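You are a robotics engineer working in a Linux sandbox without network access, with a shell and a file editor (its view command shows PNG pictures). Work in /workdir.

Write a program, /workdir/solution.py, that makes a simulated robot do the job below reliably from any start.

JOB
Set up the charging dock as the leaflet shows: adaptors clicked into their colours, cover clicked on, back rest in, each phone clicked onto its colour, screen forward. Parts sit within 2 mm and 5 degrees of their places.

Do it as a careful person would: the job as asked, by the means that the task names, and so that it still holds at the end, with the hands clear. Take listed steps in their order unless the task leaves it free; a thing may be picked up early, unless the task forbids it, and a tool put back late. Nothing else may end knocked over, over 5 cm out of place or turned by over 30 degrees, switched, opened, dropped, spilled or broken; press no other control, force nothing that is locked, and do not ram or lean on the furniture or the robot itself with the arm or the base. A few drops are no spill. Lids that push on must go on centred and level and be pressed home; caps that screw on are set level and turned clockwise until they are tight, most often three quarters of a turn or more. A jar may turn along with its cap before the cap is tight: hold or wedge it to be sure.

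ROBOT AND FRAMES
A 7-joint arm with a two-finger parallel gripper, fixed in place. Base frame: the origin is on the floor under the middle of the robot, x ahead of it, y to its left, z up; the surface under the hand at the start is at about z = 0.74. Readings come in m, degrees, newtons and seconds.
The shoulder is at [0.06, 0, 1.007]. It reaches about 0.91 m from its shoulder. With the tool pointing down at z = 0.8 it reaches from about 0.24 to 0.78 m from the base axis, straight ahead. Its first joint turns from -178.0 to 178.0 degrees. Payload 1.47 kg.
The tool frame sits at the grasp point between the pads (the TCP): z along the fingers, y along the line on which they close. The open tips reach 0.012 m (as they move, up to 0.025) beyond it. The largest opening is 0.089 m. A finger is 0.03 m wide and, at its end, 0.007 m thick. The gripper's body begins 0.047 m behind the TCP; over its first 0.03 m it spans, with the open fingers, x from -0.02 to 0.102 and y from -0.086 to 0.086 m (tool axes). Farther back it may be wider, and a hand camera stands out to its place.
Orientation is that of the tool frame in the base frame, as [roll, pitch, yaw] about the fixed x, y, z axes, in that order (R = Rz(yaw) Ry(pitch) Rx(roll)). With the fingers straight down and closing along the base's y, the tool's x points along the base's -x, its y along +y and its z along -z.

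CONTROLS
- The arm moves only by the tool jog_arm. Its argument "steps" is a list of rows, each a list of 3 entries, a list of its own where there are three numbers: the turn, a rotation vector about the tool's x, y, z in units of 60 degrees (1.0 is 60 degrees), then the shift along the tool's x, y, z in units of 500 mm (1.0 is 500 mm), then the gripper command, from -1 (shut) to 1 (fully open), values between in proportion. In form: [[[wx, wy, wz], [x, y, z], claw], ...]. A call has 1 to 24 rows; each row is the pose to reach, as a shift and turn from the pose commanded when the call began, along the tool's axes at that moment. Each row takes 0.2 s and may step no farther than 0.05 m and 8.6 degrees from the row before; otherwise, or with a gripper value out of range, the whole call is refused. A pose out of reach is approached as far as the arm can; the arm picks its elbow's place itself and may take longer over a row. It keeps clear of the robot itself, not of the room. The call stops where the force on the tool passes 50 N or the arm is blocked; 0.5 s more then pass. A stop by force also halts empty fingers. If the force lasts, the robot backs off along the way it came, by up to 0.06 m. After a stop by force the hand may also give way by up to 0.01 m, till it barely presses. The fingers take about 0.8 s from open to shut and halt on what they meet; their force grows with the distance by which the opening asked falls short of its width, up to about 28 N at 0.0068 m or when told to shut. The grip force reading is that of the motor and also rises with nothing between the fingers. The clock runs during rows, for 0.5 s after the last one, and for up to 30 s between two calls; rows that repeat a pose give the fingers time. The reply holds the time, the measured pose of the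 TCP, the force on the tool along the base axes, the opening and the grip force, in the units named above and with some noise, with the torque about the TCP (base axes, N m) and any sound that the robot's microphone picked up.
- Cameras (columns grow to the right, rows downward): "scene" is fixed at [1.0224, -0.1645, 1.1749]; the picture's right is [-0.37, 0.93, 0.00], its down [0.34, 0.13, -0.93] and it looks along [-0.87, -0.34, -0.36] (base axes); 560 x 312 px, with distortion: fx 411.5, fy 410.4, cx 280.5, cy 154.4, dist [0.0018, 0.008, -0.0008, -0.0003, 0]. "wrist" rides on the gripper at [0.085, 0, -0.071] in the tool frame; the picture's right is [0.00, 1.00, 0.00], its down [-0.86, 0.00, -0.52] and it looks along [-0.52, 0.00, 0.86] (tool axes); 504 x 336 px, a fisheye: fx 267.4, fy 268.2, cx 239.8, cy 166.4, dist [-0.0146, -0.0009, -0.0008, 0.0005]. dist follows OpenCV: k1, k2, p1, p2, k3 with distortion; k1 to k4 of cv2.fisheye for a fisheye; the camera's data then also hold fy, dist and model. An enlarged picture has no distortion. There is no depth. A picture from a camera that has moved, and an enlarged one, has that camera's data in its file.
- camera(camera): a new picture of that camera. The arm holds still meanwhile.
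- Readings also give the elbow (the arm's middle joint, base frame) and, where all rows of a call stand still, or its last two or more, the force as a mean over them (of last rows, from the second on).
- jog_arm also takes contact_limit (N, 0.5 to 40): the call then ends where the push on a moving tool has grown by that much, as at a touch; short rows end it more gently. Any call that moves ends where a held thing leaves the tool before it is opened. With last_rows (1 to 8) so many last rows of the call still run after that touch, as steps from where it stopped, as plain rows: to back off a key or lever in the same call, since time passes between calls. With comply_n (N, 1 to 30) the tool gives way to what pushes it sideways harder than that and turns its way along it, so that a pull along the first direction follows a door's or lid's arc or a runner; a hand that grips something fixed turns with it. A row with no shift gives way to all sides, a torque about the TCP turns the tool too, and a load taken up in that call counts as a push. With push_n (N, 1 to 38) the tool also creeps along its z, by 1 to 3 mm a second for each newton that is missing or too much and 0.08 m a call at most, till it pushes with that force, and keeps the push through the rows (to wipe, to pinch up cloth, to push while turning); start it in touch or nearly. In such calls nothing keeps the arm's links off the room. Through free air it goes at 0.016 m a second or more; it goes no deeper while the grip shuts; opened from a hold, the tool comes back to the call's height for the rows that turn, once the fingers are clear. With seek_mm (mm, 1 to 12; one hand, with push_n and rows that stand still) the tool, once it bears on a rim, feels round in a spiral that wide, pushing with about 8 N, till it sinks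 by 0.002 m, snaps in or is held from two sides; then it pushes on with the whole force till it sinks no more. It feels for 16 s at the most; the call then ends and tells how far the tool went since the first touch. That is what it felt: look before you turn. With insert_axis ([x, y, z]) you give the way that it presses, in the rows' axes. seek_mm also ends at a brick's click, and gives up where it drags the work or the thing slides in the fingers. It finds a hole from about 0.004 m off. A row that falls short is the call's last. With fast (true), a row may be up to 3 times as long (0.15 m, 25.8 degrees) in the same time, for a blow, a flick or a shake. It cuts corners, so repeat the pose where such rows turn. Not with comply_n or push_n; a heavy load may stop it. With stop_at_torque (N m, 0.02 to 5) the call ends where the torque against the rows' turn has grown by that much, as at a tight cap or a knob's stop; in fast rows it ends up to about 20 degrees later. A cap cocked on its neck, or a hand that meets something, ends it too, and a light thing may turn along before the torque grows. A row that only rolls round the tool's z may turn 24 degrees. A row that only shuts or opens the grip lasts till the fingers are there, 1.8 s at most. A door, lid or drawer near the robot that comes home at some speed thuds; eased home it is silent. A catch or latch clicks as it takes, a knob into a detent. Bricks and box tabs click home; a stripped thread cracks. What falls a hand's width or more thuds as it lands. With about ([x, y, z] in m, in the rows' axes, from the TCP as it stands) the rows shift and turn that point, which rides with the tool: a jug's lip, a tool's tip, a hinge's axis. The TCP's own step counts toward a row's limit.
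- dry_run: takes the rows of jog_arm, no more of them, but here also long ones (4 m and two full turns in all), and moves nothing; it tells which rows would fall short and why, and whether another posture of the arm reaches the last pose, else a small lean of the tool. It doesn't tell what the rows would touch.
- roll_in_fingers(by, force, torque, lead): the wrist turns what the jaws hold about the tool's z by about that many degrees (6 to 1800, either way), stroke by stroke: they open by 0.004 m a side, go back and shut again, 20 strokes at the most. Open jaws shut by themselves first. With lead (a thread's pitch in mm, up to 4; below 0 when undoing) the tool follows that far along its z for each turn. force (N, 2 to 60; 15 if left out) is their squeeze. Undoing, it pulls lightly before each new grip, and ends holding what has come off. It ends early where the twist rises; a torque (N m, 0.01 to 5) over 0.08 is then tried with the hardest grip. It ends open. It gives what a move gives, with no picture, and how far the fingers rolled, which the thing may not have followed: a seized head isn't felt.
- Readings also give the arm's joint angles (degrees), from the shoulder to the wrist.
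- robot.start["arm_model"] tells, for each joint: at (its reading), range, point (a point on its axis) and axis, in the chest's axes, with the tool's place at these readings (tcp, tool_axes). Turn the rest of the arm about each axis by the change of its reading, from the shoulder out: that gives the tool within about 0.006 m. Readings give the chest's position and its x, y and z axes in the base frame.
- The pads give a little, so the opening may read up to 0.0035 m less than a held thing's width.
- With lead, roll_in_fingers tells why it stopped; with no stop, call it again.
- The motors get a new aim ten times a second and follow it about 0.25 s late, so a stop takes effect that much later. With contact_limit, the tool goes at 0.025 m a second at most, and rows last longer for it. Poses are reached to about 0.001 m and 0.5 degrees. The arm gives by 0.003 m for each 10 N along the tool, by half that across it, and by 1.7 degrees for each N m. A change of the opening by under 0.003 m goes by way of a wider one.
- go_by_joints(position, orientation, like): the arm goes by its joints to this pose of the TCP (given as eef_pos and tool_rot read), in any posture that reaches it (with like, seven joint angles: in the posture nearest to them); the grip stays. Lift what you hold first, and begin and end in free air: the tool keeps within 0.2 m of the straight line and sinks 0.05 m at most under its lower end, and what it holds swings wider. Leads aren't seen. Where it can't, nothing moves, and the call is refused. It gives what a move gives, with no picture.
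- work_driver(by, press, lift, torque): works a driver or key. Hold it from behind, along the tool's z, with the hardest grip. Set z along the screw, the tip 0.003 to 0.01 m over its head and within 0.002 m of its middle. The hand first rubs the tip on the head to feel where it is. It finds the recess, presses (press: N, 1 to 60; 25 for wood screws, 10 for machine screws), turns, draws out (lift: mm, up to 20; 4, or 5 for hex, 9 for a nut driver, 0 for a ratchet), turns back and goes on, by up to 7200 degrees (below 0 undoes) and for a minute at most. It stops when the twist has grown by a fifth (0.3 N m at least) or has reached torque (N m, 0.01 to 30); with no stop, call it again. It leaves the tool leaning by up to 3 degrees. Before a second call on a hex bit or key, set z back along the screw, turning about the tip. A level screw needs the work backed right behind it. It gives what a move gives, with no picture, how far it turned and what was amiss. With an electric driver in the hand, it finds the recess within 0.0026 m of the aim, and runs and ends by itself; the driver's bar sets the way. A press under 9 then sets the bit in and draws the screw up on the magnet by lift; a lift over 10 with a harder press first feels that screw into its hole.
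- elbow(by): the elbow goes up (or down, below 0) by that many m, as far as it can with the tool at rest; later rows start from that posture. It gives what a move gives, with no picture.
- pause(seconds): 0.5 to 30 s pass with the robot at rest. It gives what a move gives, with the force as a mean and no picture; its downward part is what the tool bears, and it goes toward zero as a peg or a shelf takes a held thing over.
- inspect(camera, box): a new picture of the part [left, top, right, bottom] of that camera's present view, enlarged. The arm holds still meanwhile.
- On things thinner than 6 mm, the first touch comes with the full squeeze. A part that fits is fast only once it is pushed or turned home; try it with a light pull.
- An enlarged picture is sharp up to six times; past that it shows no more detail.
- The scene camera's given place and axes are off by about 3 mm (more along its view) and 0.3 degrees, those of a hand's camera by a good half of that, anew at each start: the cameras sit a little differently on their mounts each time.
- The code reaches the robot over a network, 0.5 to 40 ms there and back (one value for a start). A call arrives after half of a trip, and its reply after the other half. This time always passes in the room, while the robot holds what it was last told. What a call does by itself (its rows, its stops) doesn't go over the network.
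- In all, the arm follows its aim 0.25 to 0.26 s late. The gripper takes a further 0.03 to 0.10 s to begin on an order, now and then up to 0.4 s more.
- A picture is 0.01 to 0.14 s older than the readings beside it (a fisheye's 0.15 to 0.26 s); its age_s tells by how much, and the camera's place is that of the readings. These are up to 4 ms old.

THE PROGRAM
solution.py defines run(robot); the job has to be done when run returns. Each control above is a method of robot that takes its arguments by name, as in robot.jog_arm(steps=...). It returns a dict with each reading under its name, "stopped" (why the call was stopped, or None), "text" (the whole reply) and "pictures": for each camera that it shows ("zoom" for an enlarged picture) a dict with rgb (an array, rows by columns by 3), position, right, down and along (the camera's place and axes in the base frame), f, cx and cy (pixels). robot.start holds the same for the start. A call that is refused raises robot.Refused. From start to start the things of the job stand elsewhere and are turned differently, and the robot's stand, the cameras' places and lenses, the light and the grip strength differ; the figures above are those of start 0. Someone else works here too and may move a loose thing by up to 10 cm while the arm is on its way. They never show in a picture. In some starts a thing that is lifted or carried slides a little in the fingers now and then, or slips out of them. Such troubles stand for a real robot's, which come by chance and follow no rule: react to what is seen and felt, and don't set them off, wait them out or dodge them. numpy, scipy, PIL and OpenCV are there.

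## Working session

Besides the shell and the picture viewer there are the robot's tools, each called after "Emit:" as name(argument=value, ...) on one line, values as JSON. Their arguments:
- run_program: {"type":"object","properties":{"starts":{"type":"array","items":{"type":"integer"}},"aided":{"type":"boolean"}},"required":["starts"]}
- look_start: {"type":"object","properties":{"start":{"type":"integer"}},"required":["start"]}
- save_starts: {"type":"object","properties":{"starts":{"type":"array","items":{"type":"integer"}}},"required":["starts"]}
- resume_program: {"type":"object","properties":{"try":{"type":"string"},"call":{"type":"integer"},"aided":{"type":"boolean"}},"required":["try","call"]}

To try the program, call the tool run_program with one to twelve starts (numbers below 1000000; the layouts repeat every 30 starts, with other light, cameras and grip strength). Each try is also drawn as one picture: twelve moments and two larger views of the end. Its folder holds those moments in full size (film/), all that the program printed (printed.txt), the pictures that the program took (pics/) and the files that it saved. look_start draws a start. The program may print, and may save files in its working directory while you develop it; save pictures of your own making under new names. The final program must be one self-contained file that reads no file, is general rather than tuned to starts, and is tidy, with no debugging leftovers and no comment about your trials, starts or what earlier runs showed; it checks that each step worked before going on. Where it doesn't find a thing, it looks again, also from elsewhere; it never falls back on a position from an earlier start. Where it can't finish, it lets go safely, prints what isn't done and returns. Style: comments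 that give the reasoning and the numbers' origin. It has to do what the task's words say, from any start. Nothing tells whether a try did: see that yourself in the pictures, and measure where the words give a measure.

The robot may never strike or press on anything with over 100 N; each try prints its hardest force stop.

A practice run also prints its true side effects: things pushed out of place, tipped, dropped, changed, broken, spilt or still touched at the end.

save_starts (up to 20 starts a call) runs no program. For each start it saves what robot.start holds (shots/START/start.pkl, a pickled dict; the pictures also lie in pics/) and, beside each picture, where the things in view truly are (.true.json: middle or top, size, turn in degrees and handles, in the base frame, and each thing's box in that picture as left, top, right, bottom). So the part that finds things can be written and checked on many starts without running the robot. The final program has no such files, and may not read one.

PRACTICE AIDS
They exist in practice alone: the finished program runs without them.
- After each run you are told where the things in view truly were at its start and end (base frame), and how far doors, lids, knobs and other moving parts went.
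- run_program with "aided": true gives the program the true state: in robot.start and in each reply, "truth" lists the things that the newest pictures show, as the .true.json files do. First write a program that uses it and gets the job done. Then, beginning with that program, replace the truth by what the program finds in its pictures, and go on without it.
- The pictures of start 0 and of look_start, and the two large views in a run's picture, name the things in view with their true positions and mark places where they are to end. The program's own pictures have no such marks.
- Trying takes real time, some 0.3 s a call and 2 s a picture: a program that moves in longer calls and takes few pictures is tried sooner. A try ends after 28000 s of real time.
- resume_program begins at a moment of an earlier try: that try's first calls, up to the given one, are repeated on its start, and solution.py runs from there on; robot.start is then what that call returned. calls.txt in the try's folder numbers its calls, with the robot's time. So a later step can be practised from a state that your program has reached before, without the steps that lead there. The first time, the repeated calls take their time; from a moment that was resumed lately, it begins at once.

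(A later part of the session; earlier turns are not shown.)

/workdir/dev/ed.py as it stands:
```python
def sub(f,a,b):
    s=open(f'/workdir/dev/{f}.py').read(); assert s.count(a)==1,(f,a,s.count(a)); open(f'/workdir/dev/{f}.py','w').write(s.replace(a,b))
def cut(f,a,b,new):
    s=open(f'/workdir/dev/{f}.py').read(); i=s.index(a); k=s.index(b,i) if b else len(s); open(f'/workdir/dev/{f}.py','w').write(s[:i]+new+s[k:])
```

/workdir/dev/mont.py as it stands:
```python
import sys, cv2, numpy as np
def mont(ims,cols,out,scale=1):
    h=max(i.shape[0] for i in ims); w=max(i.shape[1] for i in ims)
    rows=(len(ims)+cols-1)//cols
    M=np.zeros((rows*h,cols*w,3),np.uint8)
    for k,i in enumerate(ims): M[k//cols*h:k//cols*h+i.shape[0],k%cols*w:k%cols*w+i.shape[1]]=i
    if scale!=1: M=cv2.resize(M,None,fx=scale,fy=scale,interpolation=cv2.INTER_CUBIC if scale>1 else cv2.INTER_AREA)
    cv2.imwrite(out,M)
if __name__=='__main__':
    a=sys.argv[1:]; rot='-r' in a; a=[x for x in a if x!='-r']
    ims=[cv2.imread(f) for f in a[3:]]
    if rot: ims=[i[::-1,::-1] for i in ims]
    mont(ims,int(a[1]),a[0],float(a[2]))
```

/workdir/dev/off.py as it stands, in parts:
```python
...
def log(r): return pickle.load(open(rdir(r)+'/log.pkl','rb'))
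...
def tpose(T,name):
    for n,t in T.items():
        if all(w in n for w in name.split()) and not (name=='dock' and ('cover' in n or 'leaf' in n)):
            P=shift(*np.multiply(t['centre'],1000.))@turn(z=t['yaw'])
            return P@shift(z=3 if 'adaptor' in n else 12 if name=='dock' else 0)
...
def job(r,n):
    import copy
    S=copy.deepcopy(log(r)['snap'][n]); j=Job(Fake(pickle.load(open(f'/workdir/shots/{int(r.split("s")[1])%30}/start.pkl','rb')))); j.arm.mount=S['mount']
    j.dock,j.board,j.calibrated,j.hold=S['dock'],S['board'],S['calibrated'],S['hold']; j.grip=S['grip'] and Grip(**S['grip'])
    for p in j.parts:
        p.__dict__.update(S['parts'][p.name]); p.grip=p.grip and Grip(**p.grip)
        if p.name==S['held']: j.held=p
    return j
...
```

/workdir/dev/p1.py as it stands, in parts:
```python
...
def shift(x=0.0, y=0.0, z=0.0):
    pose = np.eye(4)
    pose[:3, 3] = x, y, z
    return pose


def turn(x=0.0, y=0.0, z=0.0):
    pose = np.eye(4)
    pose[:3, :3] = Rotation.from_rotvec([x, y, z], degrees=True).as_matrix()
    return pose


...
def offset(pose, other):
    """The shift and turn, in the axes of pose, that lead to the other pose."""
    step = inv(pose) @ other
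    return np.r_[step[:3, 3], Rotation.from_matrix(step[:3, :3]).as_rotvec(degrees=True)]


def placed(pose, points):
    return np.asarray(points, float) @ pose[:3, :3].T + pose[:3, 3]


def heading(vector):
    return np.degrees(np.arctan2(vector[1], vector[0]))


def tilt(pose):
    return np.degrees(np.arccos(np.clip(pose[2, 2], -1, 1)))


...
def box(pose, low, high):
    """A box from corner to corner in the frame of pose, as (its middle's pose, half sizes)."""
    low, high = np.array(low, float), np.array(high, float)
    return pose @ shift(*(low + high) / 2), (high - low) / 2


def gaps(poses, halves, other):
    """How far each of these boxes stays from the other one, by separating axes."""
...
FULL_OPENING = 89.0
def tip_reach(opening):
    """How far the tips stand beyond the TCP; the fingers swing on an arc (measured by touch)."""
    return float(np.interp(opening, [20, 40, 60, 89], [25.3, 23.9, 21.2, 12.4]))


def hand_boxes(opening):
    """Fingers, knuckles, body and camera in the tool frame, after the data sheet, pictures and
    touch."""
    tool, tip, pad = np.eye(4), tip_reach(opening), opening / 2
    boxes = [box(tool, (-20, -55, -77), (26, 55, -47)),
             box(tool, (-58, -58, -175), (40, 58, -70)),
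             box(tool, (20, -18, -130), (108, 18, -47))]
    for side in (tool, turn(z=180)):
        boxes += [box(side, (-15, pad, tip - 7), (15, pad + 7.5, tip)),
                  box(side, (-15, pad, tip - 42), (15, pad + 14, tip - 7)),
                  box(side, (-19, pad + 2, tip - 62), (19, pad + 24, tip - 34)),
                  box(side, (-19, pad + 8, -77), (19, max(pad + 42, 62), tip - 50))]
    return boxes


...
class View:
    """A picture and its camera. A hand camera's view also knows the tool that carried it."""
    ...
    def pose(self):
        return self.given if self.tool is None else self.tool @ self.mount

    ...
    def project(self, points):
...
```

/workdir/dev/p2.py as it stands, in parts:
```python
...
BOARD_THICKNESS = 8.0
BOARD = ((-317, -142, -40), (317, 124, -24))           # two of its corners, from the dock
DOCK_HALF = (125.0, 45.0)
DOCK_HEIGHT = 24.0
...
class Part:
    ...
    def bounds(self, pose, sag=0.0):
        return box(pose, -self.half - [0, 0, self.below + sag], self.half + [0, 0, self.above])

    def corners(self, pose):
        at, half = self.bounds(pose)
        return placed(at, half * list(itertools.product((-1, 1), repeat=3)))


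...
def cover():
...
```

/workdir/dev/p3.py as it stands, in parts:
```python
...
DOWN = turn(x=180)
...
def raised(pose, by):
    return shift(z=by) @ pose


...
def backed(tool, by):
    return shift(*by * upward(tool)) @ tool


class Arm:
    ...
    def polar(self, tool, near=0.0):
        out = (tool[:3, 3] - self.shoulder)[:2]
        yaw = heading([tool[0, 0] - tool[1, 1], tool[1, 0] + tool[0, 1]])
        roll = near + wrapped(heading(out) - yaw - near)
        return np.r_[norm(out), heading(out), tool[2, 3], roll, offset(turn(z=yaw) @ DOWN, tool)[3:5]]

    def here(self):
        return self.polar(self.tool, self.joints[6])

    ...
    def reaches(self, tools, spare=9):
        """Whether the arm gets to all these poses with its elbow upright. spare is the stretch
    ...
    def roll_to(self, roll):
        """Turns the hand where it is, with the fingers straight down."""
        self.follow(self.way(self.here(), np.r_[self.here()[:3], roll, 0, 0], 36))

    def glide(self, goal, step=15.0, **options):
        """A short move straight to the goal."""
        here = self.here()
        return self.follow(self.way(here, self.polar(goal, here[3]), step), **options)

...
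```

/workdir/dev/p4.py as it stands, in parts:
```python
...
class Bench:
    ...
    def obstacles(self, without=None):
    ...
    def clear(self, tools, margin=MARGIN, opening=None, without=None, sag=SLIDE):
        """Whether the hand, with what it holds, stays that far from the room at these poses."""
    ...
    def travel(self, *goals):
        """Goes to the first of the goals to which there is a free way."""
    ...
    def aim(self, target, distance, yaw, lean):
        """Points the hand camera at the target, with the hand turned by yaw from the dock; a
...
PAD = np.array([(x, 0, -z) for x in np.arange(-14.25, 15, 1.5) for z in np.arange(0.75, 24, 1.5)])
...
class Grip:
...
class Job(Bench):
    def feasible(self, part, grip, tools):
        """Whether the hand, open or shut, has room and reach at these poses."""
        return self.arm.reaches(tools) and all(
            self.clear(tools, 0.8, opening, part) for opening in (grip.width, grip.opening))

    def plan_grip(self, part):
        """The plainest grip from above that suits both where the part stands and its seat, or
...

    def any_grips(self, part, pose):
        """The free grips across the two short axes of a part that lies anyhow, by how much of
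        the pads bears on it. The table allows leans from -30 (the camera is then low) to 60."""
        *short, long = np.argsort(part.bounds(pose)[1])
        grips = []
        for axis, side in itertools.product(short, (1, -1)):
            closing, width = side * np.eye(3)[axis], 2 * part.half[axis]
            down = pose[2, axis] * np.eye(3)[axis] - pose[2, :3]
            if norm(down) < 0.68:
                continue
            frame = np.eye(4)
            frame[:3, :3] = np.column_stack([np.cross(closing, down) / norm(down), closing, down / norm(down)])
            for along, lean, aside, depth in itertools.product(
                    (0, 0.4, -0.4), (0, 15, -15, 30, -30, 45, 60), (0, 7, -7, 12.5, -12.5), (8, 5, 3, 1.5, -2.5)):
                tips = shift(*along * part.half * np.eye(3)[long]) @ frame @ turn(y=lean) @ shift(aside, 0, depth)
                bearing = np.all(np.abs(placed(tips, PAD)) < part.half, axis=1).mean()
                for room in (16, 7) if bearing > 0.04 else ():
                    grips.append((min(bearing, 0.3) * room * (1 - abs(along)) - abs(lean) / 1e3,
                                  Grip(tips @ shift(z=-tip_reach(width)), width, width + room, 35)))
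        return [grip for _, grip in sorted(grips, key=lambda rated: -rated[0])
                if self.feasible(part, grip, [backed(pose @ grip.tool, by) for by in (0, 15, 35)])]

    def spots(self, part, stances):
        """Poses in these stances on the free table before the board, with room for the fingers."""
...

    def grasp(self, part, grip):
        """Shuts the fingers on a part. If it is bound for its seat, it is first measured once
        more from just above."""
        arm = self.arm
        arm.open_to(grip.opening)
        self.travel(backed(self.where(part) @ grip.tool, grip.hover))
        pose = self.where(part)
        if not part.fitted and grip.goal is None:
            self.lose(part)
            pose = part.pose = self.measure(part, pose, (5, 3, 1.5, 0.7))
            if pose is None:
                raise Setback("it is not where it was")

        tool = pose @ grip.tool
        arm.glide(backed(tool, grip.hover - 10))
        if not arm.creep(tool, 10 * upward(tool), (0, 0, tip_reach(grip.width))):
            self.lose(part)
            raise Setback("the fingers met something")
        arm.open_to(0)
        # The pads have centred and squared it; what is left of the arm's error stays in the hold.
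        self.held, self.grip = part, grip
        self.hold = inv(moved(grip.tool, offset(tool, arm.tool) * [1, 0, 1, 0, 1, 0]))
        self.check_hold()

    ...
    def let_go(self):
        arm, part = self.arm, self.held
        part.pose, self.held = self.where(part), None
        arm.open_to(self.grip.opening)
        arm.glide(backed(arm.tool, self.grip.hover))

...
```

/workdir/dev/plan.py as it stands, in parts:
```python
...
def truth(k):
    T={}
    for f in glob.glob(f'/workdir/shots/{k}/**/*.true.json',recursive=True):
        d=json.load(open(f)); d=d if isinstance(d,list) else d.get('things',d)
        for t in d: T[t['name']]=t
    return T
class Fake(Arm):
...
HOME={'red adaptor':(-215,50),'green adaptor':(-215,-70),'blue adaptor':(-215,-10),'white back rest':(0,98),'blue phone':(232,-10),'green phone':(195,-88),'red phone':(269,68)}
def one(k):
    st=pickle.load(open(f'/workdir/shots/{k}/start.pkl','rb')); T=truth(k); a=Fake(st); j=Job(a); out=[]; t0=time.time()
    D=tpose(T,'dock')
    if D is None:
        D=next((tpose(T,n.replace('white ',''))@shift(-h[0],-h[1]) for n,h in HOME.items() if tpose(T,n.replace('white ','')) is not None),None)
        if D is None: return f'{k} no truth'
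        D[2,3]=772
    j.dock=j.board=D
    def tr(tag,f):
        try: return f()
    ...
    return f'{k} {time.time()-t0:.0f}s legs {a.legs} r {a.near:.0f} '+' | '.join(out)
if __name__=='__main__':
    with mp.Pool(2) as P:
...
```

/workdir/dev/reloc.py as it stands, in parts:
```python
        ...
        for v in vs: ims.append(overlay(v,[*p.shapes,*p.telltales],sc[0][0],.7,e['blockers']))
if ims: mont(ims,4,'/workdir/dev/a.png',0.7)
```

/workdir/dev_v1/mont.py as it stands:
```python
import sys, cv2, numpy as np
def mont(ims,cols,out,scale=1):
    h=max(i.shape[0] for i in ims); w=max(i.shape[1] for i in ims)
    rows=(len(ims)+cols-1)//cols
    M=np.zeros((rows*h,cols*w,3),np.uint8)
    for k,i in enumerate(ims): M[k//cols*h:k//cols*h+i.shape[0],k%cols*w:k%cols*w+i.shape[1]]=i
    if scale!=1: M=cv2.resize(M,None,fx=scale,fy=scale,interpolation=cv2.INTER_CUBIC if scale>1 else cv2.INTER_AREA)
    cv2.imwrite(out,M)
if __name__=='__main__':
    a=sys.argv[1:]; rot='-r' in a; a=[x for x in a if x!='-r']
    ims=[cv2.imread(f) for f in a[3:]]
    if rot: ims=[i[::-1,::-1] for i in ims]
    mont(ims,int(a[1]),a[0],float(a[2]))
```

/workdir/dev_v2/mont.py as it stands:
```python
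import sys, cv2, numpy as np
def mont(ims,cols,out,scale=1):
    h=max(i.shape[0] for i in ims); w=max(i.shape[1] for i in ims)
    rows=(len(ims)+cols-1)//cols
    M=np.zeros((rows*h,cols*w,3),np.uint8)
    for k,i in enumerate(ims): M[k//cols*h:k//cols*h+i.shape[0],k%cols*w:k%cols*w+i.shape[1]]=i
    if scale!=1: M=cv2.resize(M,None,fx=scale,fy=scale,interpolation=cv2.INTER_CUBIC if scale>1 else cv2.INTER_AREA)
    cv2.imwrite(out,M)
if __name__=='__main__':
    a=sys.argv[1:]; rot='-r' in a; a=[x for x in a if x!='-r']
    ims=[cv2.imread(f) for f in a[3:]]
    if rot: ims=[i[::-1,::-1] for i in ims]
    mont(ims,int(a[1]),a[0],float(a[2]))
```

```bash
cd /workdir && cat > dev/t1.py <<'E'
exec(open('/workdir/dev/off.py').read())
j=job('35s5',108); p=j.adaptors[0] 
L=log('35s5')['loc'][0]; p=next(q for q in j.parts if q.name==L['name']); p.pose=L['pose']; j.held=None
print(p.name,offset(j.board,p.pose), p.corners(p.pose)[:,2].min()-j.board[2,3], j.board[:3,3], heading(j.board[:,0]))
quarters = [turn(z=yaw) for yaw in (0, 180, 90, -90)]
t0=time.time(); G=j.any_grips(p,p.pose); print(len(G),time.time()-t0)
def desc(g,pose):
    t=pose@g.tool; return placed(g.tool,(0,0,tip_reach(g.width))).round(1).tolist(),g.width,g.opening,j.arm.polar(t).round(0).tolist()
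for g in G[:8]: print(desc(g,p.pose))
halfway=[turn(x=-90) @ face for face in quarters]
S=j.spots(p,[yaw @ st for yaw in quarters for st in halfway]); print(len(S))
for goal in S[:4]:
    print(offset(j.board,goal),p.corners(goal)[:,2].min()-j.board[2,3])
    for g in G[:3]:
        t=goal@g.tool; T=[backed(t,b) for b in (0,35)]
        print('  ',round(tilt(t)),j.arm.reaches(T),[j.clear(T,0.8,o,p) for o in (g.width,g.opening)],[j.clear(T,0.01,o,p) for o in (g.width,g.opening)])
E
OMP_NUM_THREADS=1 python3 dev/t1.py
```

```text
red adaptor [-71.27 -64.42 -19.29   4.82 125.04 125.01] -23.29467397906808 [597.87  50.24 771.06] -89.99802260307654
50 1.6528642177581787
([0.0, -3.0, 0.0], 18.0, 34.0, [489.0, 14.0, 774.0, 19.0, -0.0, -0.0])
([0.0, -3.0, -7.0], 18.0, 34.0, [482.0, 15.0, 774.0, 19.0, -0.0, -0.0])
([0.0, -1.5, 0.0], 18.0, 34.0, [489.0, 14.0, 776.0, 19.0, -0.0, -0.0])
([0.0, -1.5, -7.0], 18.0, 34.0, [482.0, 15.0, 776.0, 19.0, -0.0, -0.0])
([0.0, 0.4, -7.1], 18.0, 34.0, [488.0, 14.0, 777.0, 19.0, -0.0, -15.0])
([0.0, -3.0, -12.5], 18.0, 34.0, [477.0, 15.0, 774.0, 19.0, -0.0, -0.0])
([0.0, -3.0, -2.8], 18.0, 34.0, [486.0, 15.0, 774.0, 19.0, -0.0, -0.0])
([0.0, 0.3, -12.9], 18.0, 34.0, [483.0, 15.0, 777.0, 19.0, -0.0, -15.0])
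96
[  -0. -190.  -28.  -90.    0.    0.] -32.0
   0 False [False, False] [False, False]
   0 False [False, False] [False, False]
   0 False [False, False] [False, False]
[  -0.   -190.    -28.     -0.    127.28  127.28] -32.0
   180 True [True, True] [True, True]
   180 False [True, True] [True, True]
   180 True [True, True] [True, True]
[  -0.   -190.    -23.    -69.28   69.28   69.28] -32.0
   90 True [False, False] [False, False]
   90 True [False, False] [False, False]
   90 True [False, False] [False, False]
[  -0.   -190.    -23.    -69.28  -69.28  -69.28] -32.0
   90 True [False, False] [False, False]
   90 True [False, False] [False, False]
   90 True [False, False] [False, False]
```

```bash
cd /workdir && cat > dev/t2.py <<'E'
exec(open('/workdir/dev/off.py').read())
j=job('35s5',108); a=j.arm
print(json.dumps(pickle.load(open('/workdir/shots/5/start.pkl','rb'))['arm_model'])[:1500])
for lean in (60,55,50,-35,-30):
  print('lean',lean,'  cols: tool-x heading from radial 0..180 step 15')
  for r in range(250,620,40):
    row=''
    for phi in range(0,181,15):
        t=shift(60+r,0,750)@turn(z=phi)@DOWN@turn(y=lean)@shift(z=-25)
        T=[t,raised(t,40)]
        row+=' #' if a.reaches(T) else ' +' if a.reaches(T,5) else ' .'
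    print(r,row)
E
OMP_NUM_THREADS=1 python3 dev/t2.py; grep -n "untwist\|posture\|PICK\|SETDOWN" runs/032_*/log.txt | cut -c1-230 | head -30
```

```text
{"at": [-31.72, 0.99, -2.6, 107.27, 0.13, 71.68, 145.56], "range": [[-175.0, 175.0], [-116.0, 118.0], [-175.0, 175.0], [-3.0, 181.0], [-175.0, 175.0], [-95.0, 178.0], [-175.0, 175.0]], "point": [[0.06, 0.0, 0.0], [0.06, 0.0, 0.0], [0.0643, -0.0027, 0.293], [0.1077, -0.0323, 0.292], [0.3963, -0.2294, 0.2583], [0.3963, -0.2294, 0.2583], [0.4592, -0.2722, 0.1614]], "axis": [[0.0, 0.0, 1.0], [0.5258, 0.8506, 0.0], [0.0147, -0.0091, 0.9999], [0.5639, 0.8259, -0.0008], [0.7841, -0.5357, -0.3134], [0.5644, 0.8255, 0.0013], [0.0016, 0.0005, -1.0]], "slides": [false, false, false, false, false, false, false], "tcp": [0.4594, -0.2722, 0.0116], "tool_axes": [[-1.0, -0.0014, -0.0016], [-0.0014, 1.0, 0.0005], [0.0016, 0.0005, -1.0]]}
lean 60   cols: tool-x heading from radial 0..180 step 15
250  . . . . . . . . . . . . .
290  . . . . . . . . . . . . .
330  . . . . . . . + . . . . .
370  . . . . . + + + + . . . .
410  . . . . . + + + + + . . .
450  . . . . . + + # + + + . .
490  . . . . . # # # # # . . .
530  . . . . . # # # # . . . .
570  . . . . . # # # . . . . .
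610  . . . . . # # . . . . . .
lean 55   cols: tool-x heading from radial 0..180 step 15
250  . . . . . . . . . . . . .
290  . . . . . . . . . . . . .
330  . . . . . + + + . . . . .
370  . . . . + + + + + . . . .
410  . . . . . + + + + + . . .
450  . . . . . # # # + + . . .
490  . . . . . # # # # + . . .
530  . . . . + # # # # . . . .
570  . . . . + # # # . . . . .
610  . . . . + # # + . . . . .
lean 50   cols: tool-x heading from radial 0..180 step 15
250  . . . . . . . . . . . . .
290  . . . . . + + + . . . . .
330  . . . . + + + + + . . . .
370  . . . . + + + + + . . . .
410  . . . . + # # + + + . . .
450  . . . . + # # # + + . . .
490  . . . . + # # # # + + . .
530  . . . . + # # # # # . . .
570  . . . . + # # # # . . . .
610  . . . . + # # # . . . . .
lean -35   cols: tool-x heading from radial 0..180 step 15
250  # # # # # + + . . . . . .
290  # # # # # # # + . . . . .
330  # # # # # # # # + . . . .
370  # # # # # # # # + . . . .
410  # # # # # # # # + . . . .
450  # # # # # # # # + . . . .
490  # # # # # # # # # . . . .
530  # # # # # # # # # . . . .
570  . . . # # # # # # + . . .
610  . . . . # # # # # + . . .
lean -30   cols: tool-x heading from radial 0..180 step 15
250  # # # # # + . . . . . . .
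290  # # # # # # + . . . . . .
330  # # # # # # # + + . . . .
370  # # # # # # # # + . . . .
410  # # # # # # # # + . . . .
450  # # # # # # # # # . . . .
490  # # # # # # # # # . . . .
530  # # # # # # # # # + . . .
570  + # # # # # # # # + . . .
610  . . . . # # # # # # . . .
1:    [66] untwist [-7.2, 22.8, 27.2, 106.5, 27.1, 46.7, -90.0] -> [10.3, 20.9, 7.2, 105.7, 36.4, 50.1, -95.7]
2:    [71] posture [14.2, 4.1, 12.2, 128.8, 43.2, 41.0, -95.1] [0.1256, 0.0293, 1.2952] [504.0, 35.0, 904.0, -55.0, 0.0, 31.0]
3:    [82] untwist [43.3, 38.0, -23.5, 78.7, 15.6, 66.6, 78.3] -> [34.3, 36.2, -10.5, 79.0, 6.8, 65.6, 83.0]
5:[86] PICK red adaptor [-173.2, 5.7, -19.5, -4.1, 125.3, -125.4] tips [0.0, 3.0, -0.0] w 18.0 25.0 polar [633.0, 31.0, 775.0, 27.0, 0.0, -0.0] goal [-110.0, -190.0, -28.0, -90.0, -0.0, -0.0] [435.0, 37.0, 766.0, -143.0, -0.0, -0.
9:    [97] untwist [-12.8, 30.2, 38.3, 101.0, 15.7, 44.3, -80.7] -> [1.6, 26.6, 21.0, 100.1, 27.8, 47.4, -88.2]
10:    [98] untwist [1.6, 26.6, 21.0, 100.1, 27.8, 47.4, -88.2] -> [13.2, 25.4, 7.2, 99.5, 35.3, 50.0, -92.6]
11:    [103] posture [14.9, 4.5, 11.7, 128.4, 43.5, 40.9, -95.7] [0.1249, 0.0303, 1.2941] [506.0, 35.0, 904.0, -55.0, 0.0, 31.0]
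12:    [114] untwist [43.7, 37.9, -23.8, 78.6, 15.4, 66.8, 78.3] -> [33.7, 36.0, -9.4, 78.8, 5.7, 65.7, 83.5]
14:[118] PICK red adaptor [-173.3, 5.7, -19.7, -4.4, 125.2, -125.2] tips [0.0, 3.0, 7.0] w 18.0 25.0 polar [627.0, 31.0, 774.0, 27.0, 0.0, -0.0] goal [-110.0, -190.0, -28.0, -90.0, -0.0, -0.0] [440.0, 36.0, 766.0, -144.0, -0.0, -0
18:    [130] untwist [-13.6, 30.5, 39.4, 101.3, 14.8, 43.7, -79.7] -> [1.6, 26.4, 21.2, 100.5, 27.5, 46.6, -87.6]
19:    [131] untwist [1.6, 26.4, 21.2, 100.5, 27.5, 46.6, -87.6] -> [13.8, 25.3, 6.9, 99.9, 35.4, 49.2, -92.2]
20:    [147] untwist [39.3, 45.7, -26.3, 66.7, 19.6, 71.5, 73.9] -> [30.0, 43.5, -10.7, 66.8, 7.7, 70.1, 79.7]
22:[151] PICK red adaptor [-152.2, 51.0, -19.6, 90.0, -0.7, -0.7] tips [0.0, -3.0, -12.0] w 18.0 34.0 polar [673.0, 27.0, 775.0, 28.0, -0.0, 0.0] goal [-110.0, -190.0, -28.0, -0.0, 127.3, 127.3] [425.0, 38.0, 766.0, -142.0, -0.0, 
24:[164] SETDOWN w 18.0
25:    [169] untwist [2.4, -0.5, 35.5, 148.1, 0.2, 32.2, -142.2] -> [2.4, -0.5, 35.5, 148.0, 0.2, 32.2, -142.1]
26:    [170] untwist [2.4, -0.5, 35.5, 148.0, 0.2, 32.2, -142.1] -> [2.4, -0.5, 35.4, 148.0, 0.2, 32.2, -142.1]
27:    [171] untwist [2.4, -0.5, 35.4, 148.0, 0.2, 32.2, -142.1] -> [2.4, -0.5, 35.4, 148.0, 0.2, 32.2, -142.1]
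28:    [172] untwist [2.4, -0.5, 35.4, 148.0, 0.2, 32.2, -142.1] -> [2.4, -0.5, 35.5, 148.0, 0.3, 32.2, -142.1]
29:    [173] untwist [2.4, -0.5, 35.5, 148.0, 0.3, 32.2, -142.1] -> [2.4, -0.5, 35.4, 148.0, 0.2, 32.2, -142.1]
34:    [179] untwist [2.7, 6.8, 35.0, 137.3, -6.7, 37.1, -136.9] -> [30.0, 5.6, 7.9, 137.5, -1.4, 36.9, -140.9]
35:    [180] posture [20.9, -10.9, 0.7, 144.7, 44.9, 43.0, -100.9] [0.0555, -0.0016, 1.3033] [417.0, 33.0, 905.0, -57.0, -0.0, 31.0]
36:    [191] untwist [11.2, 1.3, 27.3, 129.3, -0.5, 49.8, -21.0] -> [11.2, 1.2, 27.3, 129.5, -0.5, 49.7, -21.1]
37:    [192] untwist [11.2, 1.2, 27.3, 129.5, -0.5, 49.7, -21.1] -> [11.2, 1.2, 27.3, 129.5, -0.5, 49.7, -21.1]
38:    [193] untwist [11.2, 1.2, 27.3, 129.5, -0.5, 49.7, -21.1] -> [11.2, 1.2, 27.3, 129.5, -0.5, 49.7, -21.1]
39:    [194] untwist [11.2, 1.2, 27.3, 129.5, -0.5, 49.7, -21.1] -> [11.2, 1.2, 27.3, 129.5, -0.5, 49.7, -21.1]
40:    [195] untwist [11.2, 1.2, 27.3, 129.5, -0.5, 49.7, -21.1] -> [11.2, 1.2, 27.3, 129.5, -0.5, 49.7, -21.1]
41:    [201] untwist [4.5, -7.7, 25.5, 138.8, 4.4, 48.2, 87.2] -> [27.2, -7.0, 3.1, 138.7, 0.3, 48.2, 90.1]
43:[205] PICK red adaptor [-89.3, -213.6, -27.9, -90.0, 0.6, -0.6] tips [0.0, -10.0, -8.0] w 18.0 34.0 polar [415.0, 35.0, 767.0, -144.0, 0.0, 60.0] goal [0.0, -190.0, -13.0, 0.0, 0.0, -90.0] [389.0, 26.0, 773.0, -63.0, -0.0, -30.
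44:    [209] untwist [160.3, -72.8, -116.2, 84.0, -20.2, 104.4, -127.3] -> [157.0, -81.1, -107.2, 83.3, -28.2, 107.9, -120.7]
45:    [210] untwist [157.0, -81.1, -107.2, 83.3, -28.2, 107.9, -120.7] -> [155.6, -87.3, -100.8, 82.6, -33.8, 111.1, -116.2]
```

```bash
cd /workdir && cat > dev/e1.py <<'E'
exec(open('/workdir/dev/ed.py').read())
sub('p1','box(tool, (-58, -58, -175), (40, 58, -70))','box(tool, (-58, -58, -300), (40, 58, -70))')
sub('p1','"""Fingers, knuckles, body and camera in the tool frame, after the data sheet, pictures and\n    touch."""','"""Body, wrist, camera, fingers and knuckles in the tool frame, after the data sheet,\n    pictures and touch."""')
cut('p4','    def any_grips(self, part, pose):','    def grasp(self, part, grip):','''    def usable(self, part, grip, pose):
        """Whether a part at this pose can be taken or let go by the grip. Walls may stand right
        beside the board, so the wrist must not lean out over its ends."""
        tool = pose @ grip.tool
        hand, wrist = np.abs(placed(inv(self.board) @ tool, [(0, 0, 0), (0, 0, -300)])[:, 0])
        return (tilt(tool) > 115 and wrist < max(hand + 20, BOARD[1][0] - 70)
                and self.feasible(part, grip, [backed(tool, by) for by in (0, 15, 35)]))

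    def any_grips(self, part, pose):
        """Grips across the two short axes of a part that lies anyhow, the firmest first. The
        table allows leans from -30 (the camera is then low) to 60."""
        *short, long = np.argsort(part.bounds(pose)[1])
        grips = []
        for axis, side in itertools.product(short, (1, -1)):
            closing, width = side * np.eye(3)[axis], 2 * part.half[axis]
            down = pose[2, axis] * np.eye(3)[axis] - pose[2, :3]
            if norm(down) < 0.68:
                continue
            frame = np.eye(4)
            frame[:3, :3] = np.column_stack([np.cross(closing, down) / norm(down), closing, down / norm(down)])
            for along, lean, aside, depth in itertools.product(
                    (0, 0.4, -0.4), (0, 15, -15, 30, -30, 45, 60), (0, 7, -7, 12.5, -12.5), (8, 5, 3, 1.5, -2.5)):
                tips = shift(*along * part.half * np.eye(3)[long]) @ frame @ turn(y=lean) @ shift(aside, 0, depth)
                bearing = np.all(np.abs(placed(tips, PAD)) < part.half, axis=1).mean()
                for room in (16, 7) if bearing > 0.04 else ():
                    grips.append((min(bearing, 0.3) * room * (1 - abs(along)) - abs(lean) / 1e3,
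                                  Grip(tips @ shift(z=-tip_reach(width)), width, width + room, 35)))
        return [grip for _, grip in sorted(grips, key=lambda rated: -rated[0])]

    def spots(self, part, stances):
        """Poses in these stances, as seen from the shoulder, where the board or the table before
        it has room for the part and the fingers; the nearest first."""
        poses, (_, board, *others) = [], self.obstacles(part)
        for x, y in itertools.product(range(-280, 281, 56), (-250, -190, -110, -50, 10, 55)):
            beside = y < BOARD[0][1]
            point = placed(self.board, (x, y, -DOCK_HEIGHT - BOARD_THICKNESS * beside))
            for stance in stances:
                pose = shift(*point) @ turn(z=heading(point - self.arm.shoulder)) @ stance
                pose = raised(pose, point[2] - part.corners(pose)[:, 2].min())
                at, half = part.bounds(pose)
                if all(gaps(at[None], half[None], other)[0] > 22 for other in others + [board] * beside):
                    poses.append(pose)
        return sorted(poses, key=lambda pose: norm((pose - part.pose)[:2, 3]))

    def plan_move(self, part, pose, goals):
        """The firmest grip that takes a part from the pose to one of the goals, or None."""
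        for grip in self.any_grips(part, pose):
            if any(tilt(goal @ grip.tool) > 115 for goal in goals) and self.usable(part, grip, pose):
                for goal in goals:
                    if self.usable(part, grip, goal):
                        return replace(grip, goal=goal)
        return None

    def plan_detour(self, part):
        """A grip that takes an awkwardly lying part to a free spot: upright if the hand can turn
        it that far, else laid so that the next grip can. The hand leans furthest across the
        arm's plane and well away from the shoulder. The cover is let go on one edge instead, and
        settles by itself."""
        quarters = [turn(z=yaw) for yaw in (0, 180, 90, -90)]
        upright = self.spots(part, quarters)[:40]
        grip = self.plan_move(part, part.pose, upright)
        if grip or part is self.cover:
            aslant = [yaw @ turn(x=roll) for yaw in quarters for roll in (45, -45)]
            return grip or self.plan_move(part, part.pose, self.spots(part, aslant)[:80])
        lying = [turn(z=yaw) @ turn(x=-90) @ face for yaw in (0, 180) for face in quarters]
        for goal in self.spots(part, lying):
            if norm((goal[:3, 3] - self.arm.shoulder)[:2]) > 450:
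                grip = self.plan_move(part, part.pose, [goal])
                if grip and self.plan_move(part, goal, upright):
                    return grip
        return None

''')
E
python3 dev/e1.py
cat > dev/mc.py <<'E'
# Monte-Carlo of the detour planner:  mc.py kind N [seed0]
exec(open('/workdir/dev/plan.py').read().split('def one(k)')[0])
def scene(k):
    st=pickle.load(open(f'/workdir/shots/{k}/start.pkl','rb')); T=truth(k); a=Fake(st); j=Job(a)
    D=tpose(T,'dock')
    if D is None:
        D=next((tpose(T,n.replace('white ',''))@shift(-h[0],-h[1]) for n,h in HOME.items() if tpose(T,n.replace('white ','')) is not None),None); D[2,3]=772
    j.dock=j.board=D
    for p in j.parts: p.pose=p.home=D@shift(*HOME[p.name],p.stored) if p.name in HOME else tpose(T,'cover')
    if j.cover.pose is None: j.cover.pose=D@shift(0,-220,-25)
    a.roll_to(np.clip(a.here()[3],-120,120)); j.aim(placed(D,(0,-30,0)),330,180,20)
    return j
def trial(arg):
    kind,seed=arg; rng=np.random.default_rng(seed); k=seed%30; j=scene(k); D=j.dock
    ps=[p for p in j.parts if p.kind==kind]; p=ps[rng.integers(len(ps))]
    for q in j.parts[:j.parts.index(p)]: q.fitted=True
    while True:
        t=rng.uniform(); a,b=placed(inv(D),p.home[:3,3]),p.seat[:3,3]; xy=(a+t*(b-a))[:2]+rng.normal(0,25 if kind=='adaptor' else 60,2)
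        face=rng.choice([0,180,90,-90],p=[.4,.4,.1,.1] if kind=='adaptor' else [.5,.5,0,0]); st=turn(z=rng.uniform(0,360))@turn(x=-90)@turn(z=face)
        if kind=='cover': st=turn(z=rng.uniform(0,360))@turn(x=face if abs(face)==90 else rng.choice([90,-90]))
        z=0 if (abs(xy)<DOCK_HALF).all() else -24 if abs(xy[0])<317 and -142<xy[1]<124 else -32
        P=D@shift(*xy)@st; P=raised(P,D[2,3]+z-p.corners(P)[:,2].min()+0.01)
        at,h=p.bounds(P)
        if all(gaps(at[None],h[None],o)[0]>0 for o in j.obstacles(p)): break
    out=f'{seed} L{k} r{norm((D[:3,3]-j.arm.shoulder)[:2]):.0f} {p.name} {xy.round().tolist()} z{z} face {face} dir {heading((inv(D)@P)[:,2]):.0f}:'; t0=time.time()
    p.pose=P
    for step in range(4):
        g=j.plan_grip(p)
        if g: return out+f' OK {time.time()-t0:.0f}s'
        g=j.plan_detour(p)
        if g is None: return out+f' FAIL plan {len([g for g in j.any_grips(p,p.pose) if j.usable(p,g,p.pose)])} grips {time.time()-t0:.0f}s'
        try:
            j.arm.opening=g.opening; j.travel(backed(p.pose@g.tool,g.hover)); j.arm.glide(p.pose@g.tool); j.arm.opening=g.width
            j.held,j.hold,j.grip=p,inv(g.tool),g; j.travel(raised(g.goal@g.tool,20)); j.arm.glide(g.goal@g.tool); j.let_go()
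            j.aim(p.pose[:3,3],250,180,31)
        except Setback as e: return out+f' FAIL route step {step} held {j.held is not None} {e}'
        out+=f' ->{offset(D,g.goal)[:2].round().tolist()} t{tilt(g.goal):.0f} lean {180-tilt(g.goal@g.tool):.0f}'
        if kind=='cover' and tilt(p.pose)>5: p.pose=shift(*p.pose[:2,3],p.corners(p.pose)[:,2].min()+7)@turn(z=heading(p.pose[:,0]))
    return out+' FAIL loop'
if __name__=='__main__':
    s0=int(sys.argv[3]) if sys.argv[3:] else 0
    with mp.Pool(2) as P:
        for l in P.imap(trial,[(sys.argv[1],s) for s in range(s0,s0+int(sys.argv[2]))]): print(l.replace('.0',''),flush=True)
E
nproc; OMP_NUM_THREADS=1 timeout 560 python3 dev/mc.py adaptor 30
```

```text
2
0 L0 r620 blue adaptor [-120, -5] z0 face 90 dir 59: ->[-112, -190] t90 lean 0 ->[-56, -250] t0 lean 60 OK 48s
1 L1 r598 green adaptor [-2, -36] z0 face 0 dir -118: ->[-280, -250] t90 lean 0 ->[-280, -250] t0 lean 30 OK 61s
2 L2 r566 blue adaptor [-138, -68] z-24 face 180 dir -8: ->[-224, -250] t90 lean 0 ->[-224, -250] t0 lean 30 OK 34s
3 L3 r559 blue adaptor [-80, -27] z0 face 0 dir -129: ->[-168, -190] t90 lean 0 ->[-168, -190] t0 lean 30 OK 16s
4 L4 r593 blue adaptor [-24, 12] z0 face 180 dir -134: FAIL plan 0 grips 115s
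5 L5 r540 blue adaptor [-115, 13] z0 face -90 dir -35: ->[-112, -110] t90 lean 0 ->[-224, -190] t0 lean 60 OK 7s
6 L6 r607 green adaptor [-31, -15] z0 face 90 dir 93: ->[56, -110] t90 lean 0 ->[56, -110] t0 lean 30 OK 12s
7 L7 r580 blue adaptor [41, -23] z0 face 0 dir 44: ->[-112, -190] t90 lean 0 ->[-112, -190] t0 lean 30 OK 17s
8 L8 r566 blue adaptor [40, -9] z0 face 90 dir -129: ->[-168, -190] t90 lean 0 ->[-168, -190] t0 lean 30 OK 42s
9 L9 r593 green adaptor [-24, -20] z0 face 180 dir -95: ->[-168, -190] t90 lean 0 ->[-168, -190] t0 lean 30 OK 19s
10 L10 r598 blue adaptor [-174, -1] z-24 face 180 dir 139: ->[-168, -190] t90 lean 0 ->[-168, -190] t0 lean 30 OK 26s
11 L11 r616 red adaptor [-116, 12] z0 face 0 dir 64: ->[0, -110] t90 lean 0 ->[0, -110] t0 lean 30 OK 18s
12 L12 r621 green adaptor [7, 14] z0 face 0 dir 173: ->[-224, -250] t90 lean 0 ->[-224, -250] t0 lean 30 OK 54s
13 L13 r598 blue adaptor [60, 0] z0 face 0 dir 71: ->[-280, -250] t90 lean 0 ->[-280, -250] t0 lean 30 OK 46s
14 L14 r574 red adaptor [-98, 37] z0 face 180 dir -1: ->[-168, -250] t90 lean 0 ->[-168, -250] t0 lean 30 OK 44s
15 L15 r598 blue adaptor [-12, -25] z0 face 180 dir 143: FAIL plan 0 grips 87s
16 L16 r580 green adaptor [-96, -14] z0 face 180 dir 98: ->[56, -110] t90 lean 0 ->[56, -110] t0 lean 30 OK 13s
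17 L17 r621 blue adaptor [-181, -40] z-24 face 0 dir -131: FAIL plan 0 grips 74s
18 L18 r580 blue adaptor [12, -31] z0 face -90 dir -67: ->[0, -110] t90 lean 0 ->[56, -110] t0 lean 60 OK 6s
19 L19 r621 green adaptor [-6, -21] z0 face 0 dir -11: ->[56, -110] t90 lean 0 ->[56, -110] t0 lean 30 OK 13s
20 L20 r593 blue adaptor [-45, 3] z0 face 180 dir 116: ->[-168, -190] t90 lean 0 ->[-168, -190] t0 lean 30 OK 22s
21 L21 r593 red adaptor [-177, 62] z-24 face 180 dir 83: FAIL plan 0 grips 60s
22 L22 r580 blue adaptor [66, -10] z0 face 180 dir -51: ->[-224, -250] t90 lean 0 ->[-224, -250] t0 lean 30 OK 38s
23 L23 r566 red adaptor [-172, 61] z-24 face 180 dir -121: ->[-168, -190] t90 lean 0 ->[-168, -190] t0 lean 30 OK 34s
24 L24 r598 green adaptor [-157, -46] z-24 face 180 dir -65: ->[-280, -250] t90 lean 0 ->[-280, -250] t0 lean 30 OK 40s
25 L25 r574 green adaptor [-228, -127] z-24 face 0 dir 160: FAIL plan 0 grips 38s
26 L26 r616 blue adaptor [-117, 31] z0 face 90 dir -73: ->[0, -110] t0 lean 60 OK 2s
27 L27 r565 red adaptor [-148, 7] z-24 face -90 dir 14: ->[-280, 10] t90 lean 0 ->[-280, -250] t0 lean 60 OK 7s
28 L28 r599 green adaptor [-31, -21] z0 face 0 dir -151: ->[-168, -190] t90 lean 0 ->[-168, -190] t0 lean 30 OK 23s
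29 L29 r593 blue adaptor [-76, -60] z-24 face 180 dir 157: FAIL plan 0 grips 48s
```

```bash
cd /workdir && cat > dev/e1.py <<'E'
exec(open('/workdir/dev/ed.py').read())
cut('p4','    def any_grips(self, part, pose):','    def grasp(self, part, grip):','''    def any_grips(self, part, pose, righting=False):
        """The usable grips of a part that lies anyhow, the firmest first; with righting, only
        those that can also hold it upright. The table allows leans from -30 (the camera is then
        low) to 60."""
        centre, half = part.bounds(np.eye(4))
        grips = []
        for axis, side in itertools.product(range(3), (1, -1)):
            closing, width = side * np.eye(3)[axis], 2 * half[axis]
            down = pose[2, axis] * np.eye(3)[axis] - pose[2, :3]
            if norm(down) < 0.68 or width > FULL_OPENING - 16:
                continue
            # End to end, an adaptor is held by its plug and its tongue, which are thinner.
            frame, face = (centre.copy(), part.half * 0.6) if axis == 2 else (np.eye(4), part.half)
            frame[:3, :3] = np.column_stack([np.cross(closing, down) / norm(down), closing, down / norm(down)])
            for along, lean, aside, depth in itertools.product(
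                    (0, 0.4, -0.4), (0, 15, -15, 30, -30, 45, 60), (0, 7, -7, 12.5, -12.5), (8, 5, 3, 1.5, -2.5)):
                tips = shift(*along * face * frame[:3, 0]) @ frame @ turn(y=lean) @ shift(aside, 0, depth)
                bearing = np.all(np.abs(placed(tips, PAD) - frame[:3, 3]) < face, axis=1).mean()
                for room in (16, 7) if bearing > 0.03 and (tilt(tips) > 115 or not righting) else ():
                    grips.append((min(bearing, 0.3) * room * (1 - abs(along)) - abs(lean) / 1e3,
                                  Grip(tips @ shift(z=-tip_reach(width)), width, width + room, 35)))
        return [grip for _, grip in sorted(grips, key=lambda rated: -rated[0]) if self.usable(part, grip, pose)]

    def spots(self, part, stances):
        """Poses in these stances, as seen from the shoulder, where the board or the table before
        it has room for the part and the fingers; the nearest first."""
        poses, (_, board, *others) = [], self.obstacles(part)
        for x, y in itertools.product(range(-220, 221, 55), (-250, -190, -120, -85, -20, 45)):
            beside = y < BOARD[0][1]
            point = placed(self.board, (x, y, -DOCK_HEIGHT - BOARD_THICKNESS * beside))
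            for stance in stances:
                pose = shift(*point) @ turn(z=heading(point - self.arm.shoulder)) @ stance
                pose = raised(pose, point[2] - part.corners(pose)[:, 2].min())
                at, half = part.bounds(pose)
                if all(gaps(at[None], half[None], other)[0] > 22 for other in others + [board] * beside):
                    poses.append(pose)
        return sorted(poses, key=lambda pose: norm((pose - part.pose)[:2, 3]))

    def plan_move(self, part, grips, goals):
        return next((replace(grip, goal=goal) for grip in grips for goal in goals
                     if self.usable(part, grip, goal)), None)

    def plan_detour(self, part):
        """A grip that takes an awkwardly lying part to a free spot: upright if the hand can turn
        it that far, else laid so that the next grip can. The hand leans furthest across the
        arm's plane and well away from the shoulder. The cover is let go on one edge instead, and
        settles by itself."""
        quarters = [turn(z=yaw) for yaw in (0, 180, 90, -90)]
        grips, upright = self.any_grips(part, part.pose), self.spots(part, quarters)[:40]
        grip = self.plan_move(part, grips, upright)
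        if grip or not grips:
            return grip
        if part is self.cover:
            aslant = [yaw @ turn(x=roll) for yaw in quarters for roll in (45, -45)]
            return self.plan_move(part, grips, self.spots(part, aslant)[:80])
        lying = max((turn(x=-90) @ face for face in quarters), key=lambda stance: stance[2] @ part.pose[2])
        for goal in self.spots(part, [turn(z=yaw) @ lying for yaw in (-15, 195, 5, 175)]):
            grip = norm((goal[:3, 3] - self.arm.shoulder)[:2]) > 430 and self.plan_move(part, grips, [goal])
            if grip and self.plan_move(part, self.any_grips(part, goal, righting=True), upright):
                return grip
        return None

''')
sub('mc','len([g for g in j.any_grips(p,p.pose) if j.usable(p,g,p.pose)])','len(j.any_grips(p,p.pose))')
sub('mc',"out+=f' ->{offset","out+=f' w{g.width:.0f}->{offset")
E
python3 dev/e1.py;  OMP_NUM_THREADS=1 timeout 560 python3 dev/mc.py adaptor 44
```

```text
0 L0 r620 blue adaptor [-120, -5] z0 face 90 dir 59: w8->[-110, -190] t90 lean 0 w8->[-55, -250] t0 lean 60 OK 25s
1 L1 r598 green adaptor [-2, -36] z0 face 0 dir -118: w18->[0, -85] t90 lean 0 w18->[0, -85] t0 lean 30 OK 20s
2 L2 r566 blue adaptor [-138, -68] z-24 face 180 dir -8: w32->[-220, -250] t90 lean 0 w18->[-220, -250] t0 lean 30 OK 43s
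3 L3 r559 blue adaptor [-80, -27] z0 face 0 dir -129: w18->[0, -120] t90 lean 0 w18->[0, -120] t0 lean 30 OK 40s
4 L4 r593 blue adaptor [-24, 12] z0 face 180 dir -134: w32->[-165, -190] t90 lean 15 w18->[-165, -190] t0 lean 30 OK 44s
5 L5 r540 blue adaptor [-115, 13] z0 face -90 dir -35: FAIL plan 674 grips 147s
6 L6 r607 green adaptor [-31, -15] z0 face 90 dir 93: w8->[0, -85] t90 lean 0 w8->[55, -85] t0 lean 60 OK 23s
7 L7 r580 blue adaptor [41, -23] z0 face 0 dir 44: w18->[-110, -190] t90 lean 0 w18->[-110, -190] t0 lean 30 OK 47s
8 L8 r566 blue adaptor [40, -9] z0 face 90 dir -129: w8->[55, -85] t0 lean 60 OK 15s
9 L9 r593 green adaptor [-24, -20] z0 face 180 dir -95: FAIL route step 0 held True there is no free way
10 L10 r598 blue adaptor [-174, -1] z-24 face 180 dir 139: w18->[-165, -190] t90 lean 0 w18->[-165, -190] t0 lean 30 OK 30s
11 L11 r616 red adaptor [-116, 12] z0 face 0 dir 64: w18->[-55, -85] t90 lean 0 w18->[0, -85] t0 lean 60 OK 18s
12 L12 r621 green adaptor [7, 14] z0 face 0 dir 173: w18->[110, -120] t90 lean 0 w18->[110, -120] t0 lean 30 OK 30s
13 L13 r598 blue adaptor [60, 0] z0 face 0 dir 71: FAIL plan 356 grips 45s
14 L14 r574 red adaptor [-98, 37] z0 face 180 dir -1: w18->[-165, -250] t90 lean 0 w18->[-165, -250] t0 lean 30 OK 37s
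15 L15 r598 blue adaptor [-12, -25] z0 face 180 dir 143: w32->[0, -85] t90 lean 0 w18->[55, -85] t0 lean 60 OK 13s
16 L16 r580 green adaptor [-96, -14] z0 face 180 dir 98: w18->[-165, -190] t90 lean 0 w18->[-165, -190] t0 lean 30 OK 36s
17 L17 r621 blue adaptor [-181, -40] z-24 face 0 dir -131: FAIL plan 0 grips 6s
18 L18 r580 blue adaptor [12, -31] z0 face -90 dir -67: w8->[0, -85] t90 lean 0 w8->[55, -120] t0 lean 60 OK 24s
19 L19 r621 green adaptor [-6, -21] z0 face 0 dir -11: w18->[55, -120] t0 lean 60 OK 8s
20 L20 r593 blue adaptor [-45, 3] z0 face 180 dir 116: w32->[-165, -190] t90 lean 0 w18->[-165, -190] t0 lean 30 OK 28s
21 L21 r593 red adaptor [-177, 62] z-24 face 180 dir 83: FAIL plan 0 grips 6s
22 L22 r580 blue adaptor [66, -10] z0 face 180 dir -51: w18->[-165, -250] t90 lean 0 w18->[-220, -250] t0 lean 30 OK 40s
23 L23 r566 red adaptor [-172, 61] z-24 face 180 dir -121: w32->[-110, -85] t90 lean 0 w18->[-165, -190] t0 lean 60 OK 12s
24 L24 r598 green adaptor [-157, -46] z-24 face 180 dir -65: FAIL plan 162 grips 40s
25 L25 r574 green adaptor [-228, -127] z-24 face 0 dir 160: w32->[-220, -190] t90 lean 0 w18->[-220, -190] t0 lean 60 OK 12s
26 L26 r616 blue adaptor [-117, 31] z0 face 90 dir -73: w8->[0, -85] t0 lean 60 OK 8s
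27 L27 r565 red adaptor [-148, 7] z-24 face -90 dir 14: w8->[-55, -85] t90 lean 0 w8->[55, -85] t0 lean 60 OK 25s
28 L28 r599 green adaptor [-31, -21] z0 face 0 dir -151: w18->[-165, -190] t90 lean 0 w18->[-165, -190] t0 lean 30 OK 54s
29 L29 r593 blue adaptor [-76, -60] z-24 face 180 dir 157: w32->[-165, -190] t90 lean 0 w18->[-165, -190] t0 lean 30 OK 24s
30 L0 r620 red adaptor [-114, 21] z0 face 180 dir 6: w18->[0, -190] t0 lean 60 OK 7s
31 L1 r598 green adaptor [-18, 15] z0 face 180 dir 127: w18->[0, -85] t90 lean 0 w18->[0, -85] t0 lean 30 OK 19s
32 L2 r566 blue adaptor [-48, 12] z0 face 180 dir 80: w18->[-220, -250] t90 lean 0 w18->[-220, -250] t0 lean 30 OK 49s
33 L3 r559 blue adaptor [-34, -3] z0 face 180 dir -141: w18->[0, -120] t90 lean 0 w18->[0, -120] t0 lean 30 OK 36s
```

```bash
cd /workdir; pkill -f mc.py
cat > dev/t3.py <<'E'
exec(open('/workdir/dev/mc.py').read().split("if __name__")[0])
for k in (5,13,24):
    j=scene(k); p=j.adaptors[2]; 
    for q in j.adaptors[:2]: q.fitted=True
    p.pose=j.dock@shift(60,0,4)@turn(x=-90)
    print('L',k,'cover',offset(j.board,j.cover.pose).round(),'shoulder',placed(inv(j.board),j.arm.shoulder).round())
    # a single canonical righting grip
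    for goal in j.spots(p,[turn(z=y)@turn(x=-90) for y in (-15,195,5,175)]):
        r=norm((goal[:3,3]-j.arm.shoulder)[:2])
        if r<430: continue
        fr=np.eye(4); c=np.array([1.,0,0])
        best=''
        for side in (1,-1):
            down=-goal[2,:3]; fr[:3,:3]=np.column_stack([np.cross(side*c,down),side*c,down])
            tips=fr@turn(y=60)@shift(12.5,0,1.5)
            if tilt(tips)>115:
                g=Grip(tips@shift(z=-25.3),18,25,35); tool=goal@g.tool; T=[backed(tool,b) for b in (0,15,35)]
                hand,wrist=np.abs(placed(inv(j.board) @ tool, [(0, 0, 0), (0, 0, -300)])[:, 0])
                best=('W' if wrist>=max(hand+20,247) else '')+('' if j.arm.reaches(T) else 'R')+('' if j.clear(T,0.8,25,p) else 'C')
        print(f'{offset(j.board,goal)[:2].round().astype(int).tolist()}r{r:.0f}:{best or "ok"}',end=' ')
    print()
E
OMP_NUM_THREADS=1 python3 dev/t3.py | sed 's/, /,/g' | cut -c1-2200
```

```text
L 5 cover [-298.  -10.  -17.    0.    0.  -77.] shoulder [  50. -538.  235.]
[55,-85]r453:C [55,-85]r453:WC [55,-85]r453:C [55,-85]r453:WC [110,-85]r457:C [110,-85]r457:WC [110,-85]r457:C [110,-85]r457:WC [0,-85]r456:WC [0,-85]r456:WC [0,-85]r456:WC [0,-85]r456:WC [165,45]r594:C [165,45]r594:C [-55,-85]r465:WC [-55,-85]r465:C [-55,-85]r465:WC [-55,-85]r465:C [-55,-120]r431:WR [-55,-120]r431:RC [-55,-120]r431:WR [-55,-120]r431:RC [-110,-85]r480:WC [-110,-85]r480:C [-110,-85]r480:WC [-110,-85]r480:C [-110,-120]r447:WC [-110,-120]r447:C [-110,-120]r447:W [-110,-120]r447:C [-165,-120]r470:C [-165,-120]r470:WC [-220,-190]r440:WR [-220,-190]r440:RC [-220,-190]r440:WR [-220,-190]r440:R 
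L 13 cover [ -16. -142.  -17.   -0.   -0. -173.] shoulder [ 240. -548.  235.]
[0,-85]r521:WC [165,45]r598:C [165,45]r598:C [-55,-85]r549:WC [-55,-85]r549:C [-55,-85]r549:C [-110,-85]r580:WC [-110,-85]r580:C [-110,-85]r580:C [-165,-120]r589:C [-165,-120]r589:W [-110,-250]r460:W [-110,-250]r460:C [-110,-250]r460:W [-110,-250]r460:C [-165,-250]r503:W [-165,-250]r503:C [-165,-250]r503:W [-165,-250]r503:C [-220,-190]r583:W [-220,-190]r583:C [-220,-190]r583:W [-220,-190]r583:C [-220,-250]r548:W [-220,-250]r548:C [-220,-250]r548:W [-220,-250]r548:C 
L 24 cover [ -14. -131.  -17.    0.    0.   10.] shoulder [ 240. -548.  235.]
[165,45]r598:C [165,45]r598:C [-110,-85]r580:WC [-110,-85]r580:C [-110,-85]r580:C [0,-190]r431:WRC [0,-190]r431:RC [0,-190]r431:R [0,-190]r431:RC [-165,-120]r589:C [-165,-190]r540:C [-165,-190]r540:C [-110,-250]r459:W [-110,-250]r459:C [-110,-250]r459:W [-110,-250]r459:C [-165,-250]r503:W [-165,-250]r503:C [-165,-250]r503:W [-165,-250]r503:C [-220,-190]r583:W [-220,-190]r583:C [-220,-190]r583:W [-220,-190]r583:C [-220,-250]r548:W [-220,-250]r548:C [-220,-250]r548:W [-220,-250]r548:C 
```

```bash
cd /workdir && cat > dev/t4.py <<'E'
exec(open('/workdir/dev/mc.py').read().split("if __name__")[0])
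ims=[]
for k in range(30):
    j=scene(k); st=pickle.load(open(f'/workdir/shots/{k}/start.pkl','rb')); v=View(st['pictures']['scene'])
    im=v.rgb[...,::-1].astype(np.uint8).copy()
    for x,c in ((317,(0,255,0)),(400,(0,0,255))):
      for s in (1,-1):
        P=placed(j.board,[(s*x,y,-32) for y in np.linspace(-300,124,30)]); ok=placed(inv(v.pose),P)[:,2]>50
        if ok.sum()>1: cv2.polylines(im,[v.project(P[ok]).astype(np.int32)],False,c,1)
    cv2.putText(im,str(k),(5,20),0,0.7,(0,255,255),2); ims.append(cv2.resize(im,(392,218),interpolation=cv2.INTER_AREA))
cv2.imwrite('dev/a.png',np.vstack([np.hstack(ims[i:i+5]) for i in range(0,30,5)]))
E
OMP_NUM_THREADS=1 python3 dev/t4.py
```

```text
(no output)
```

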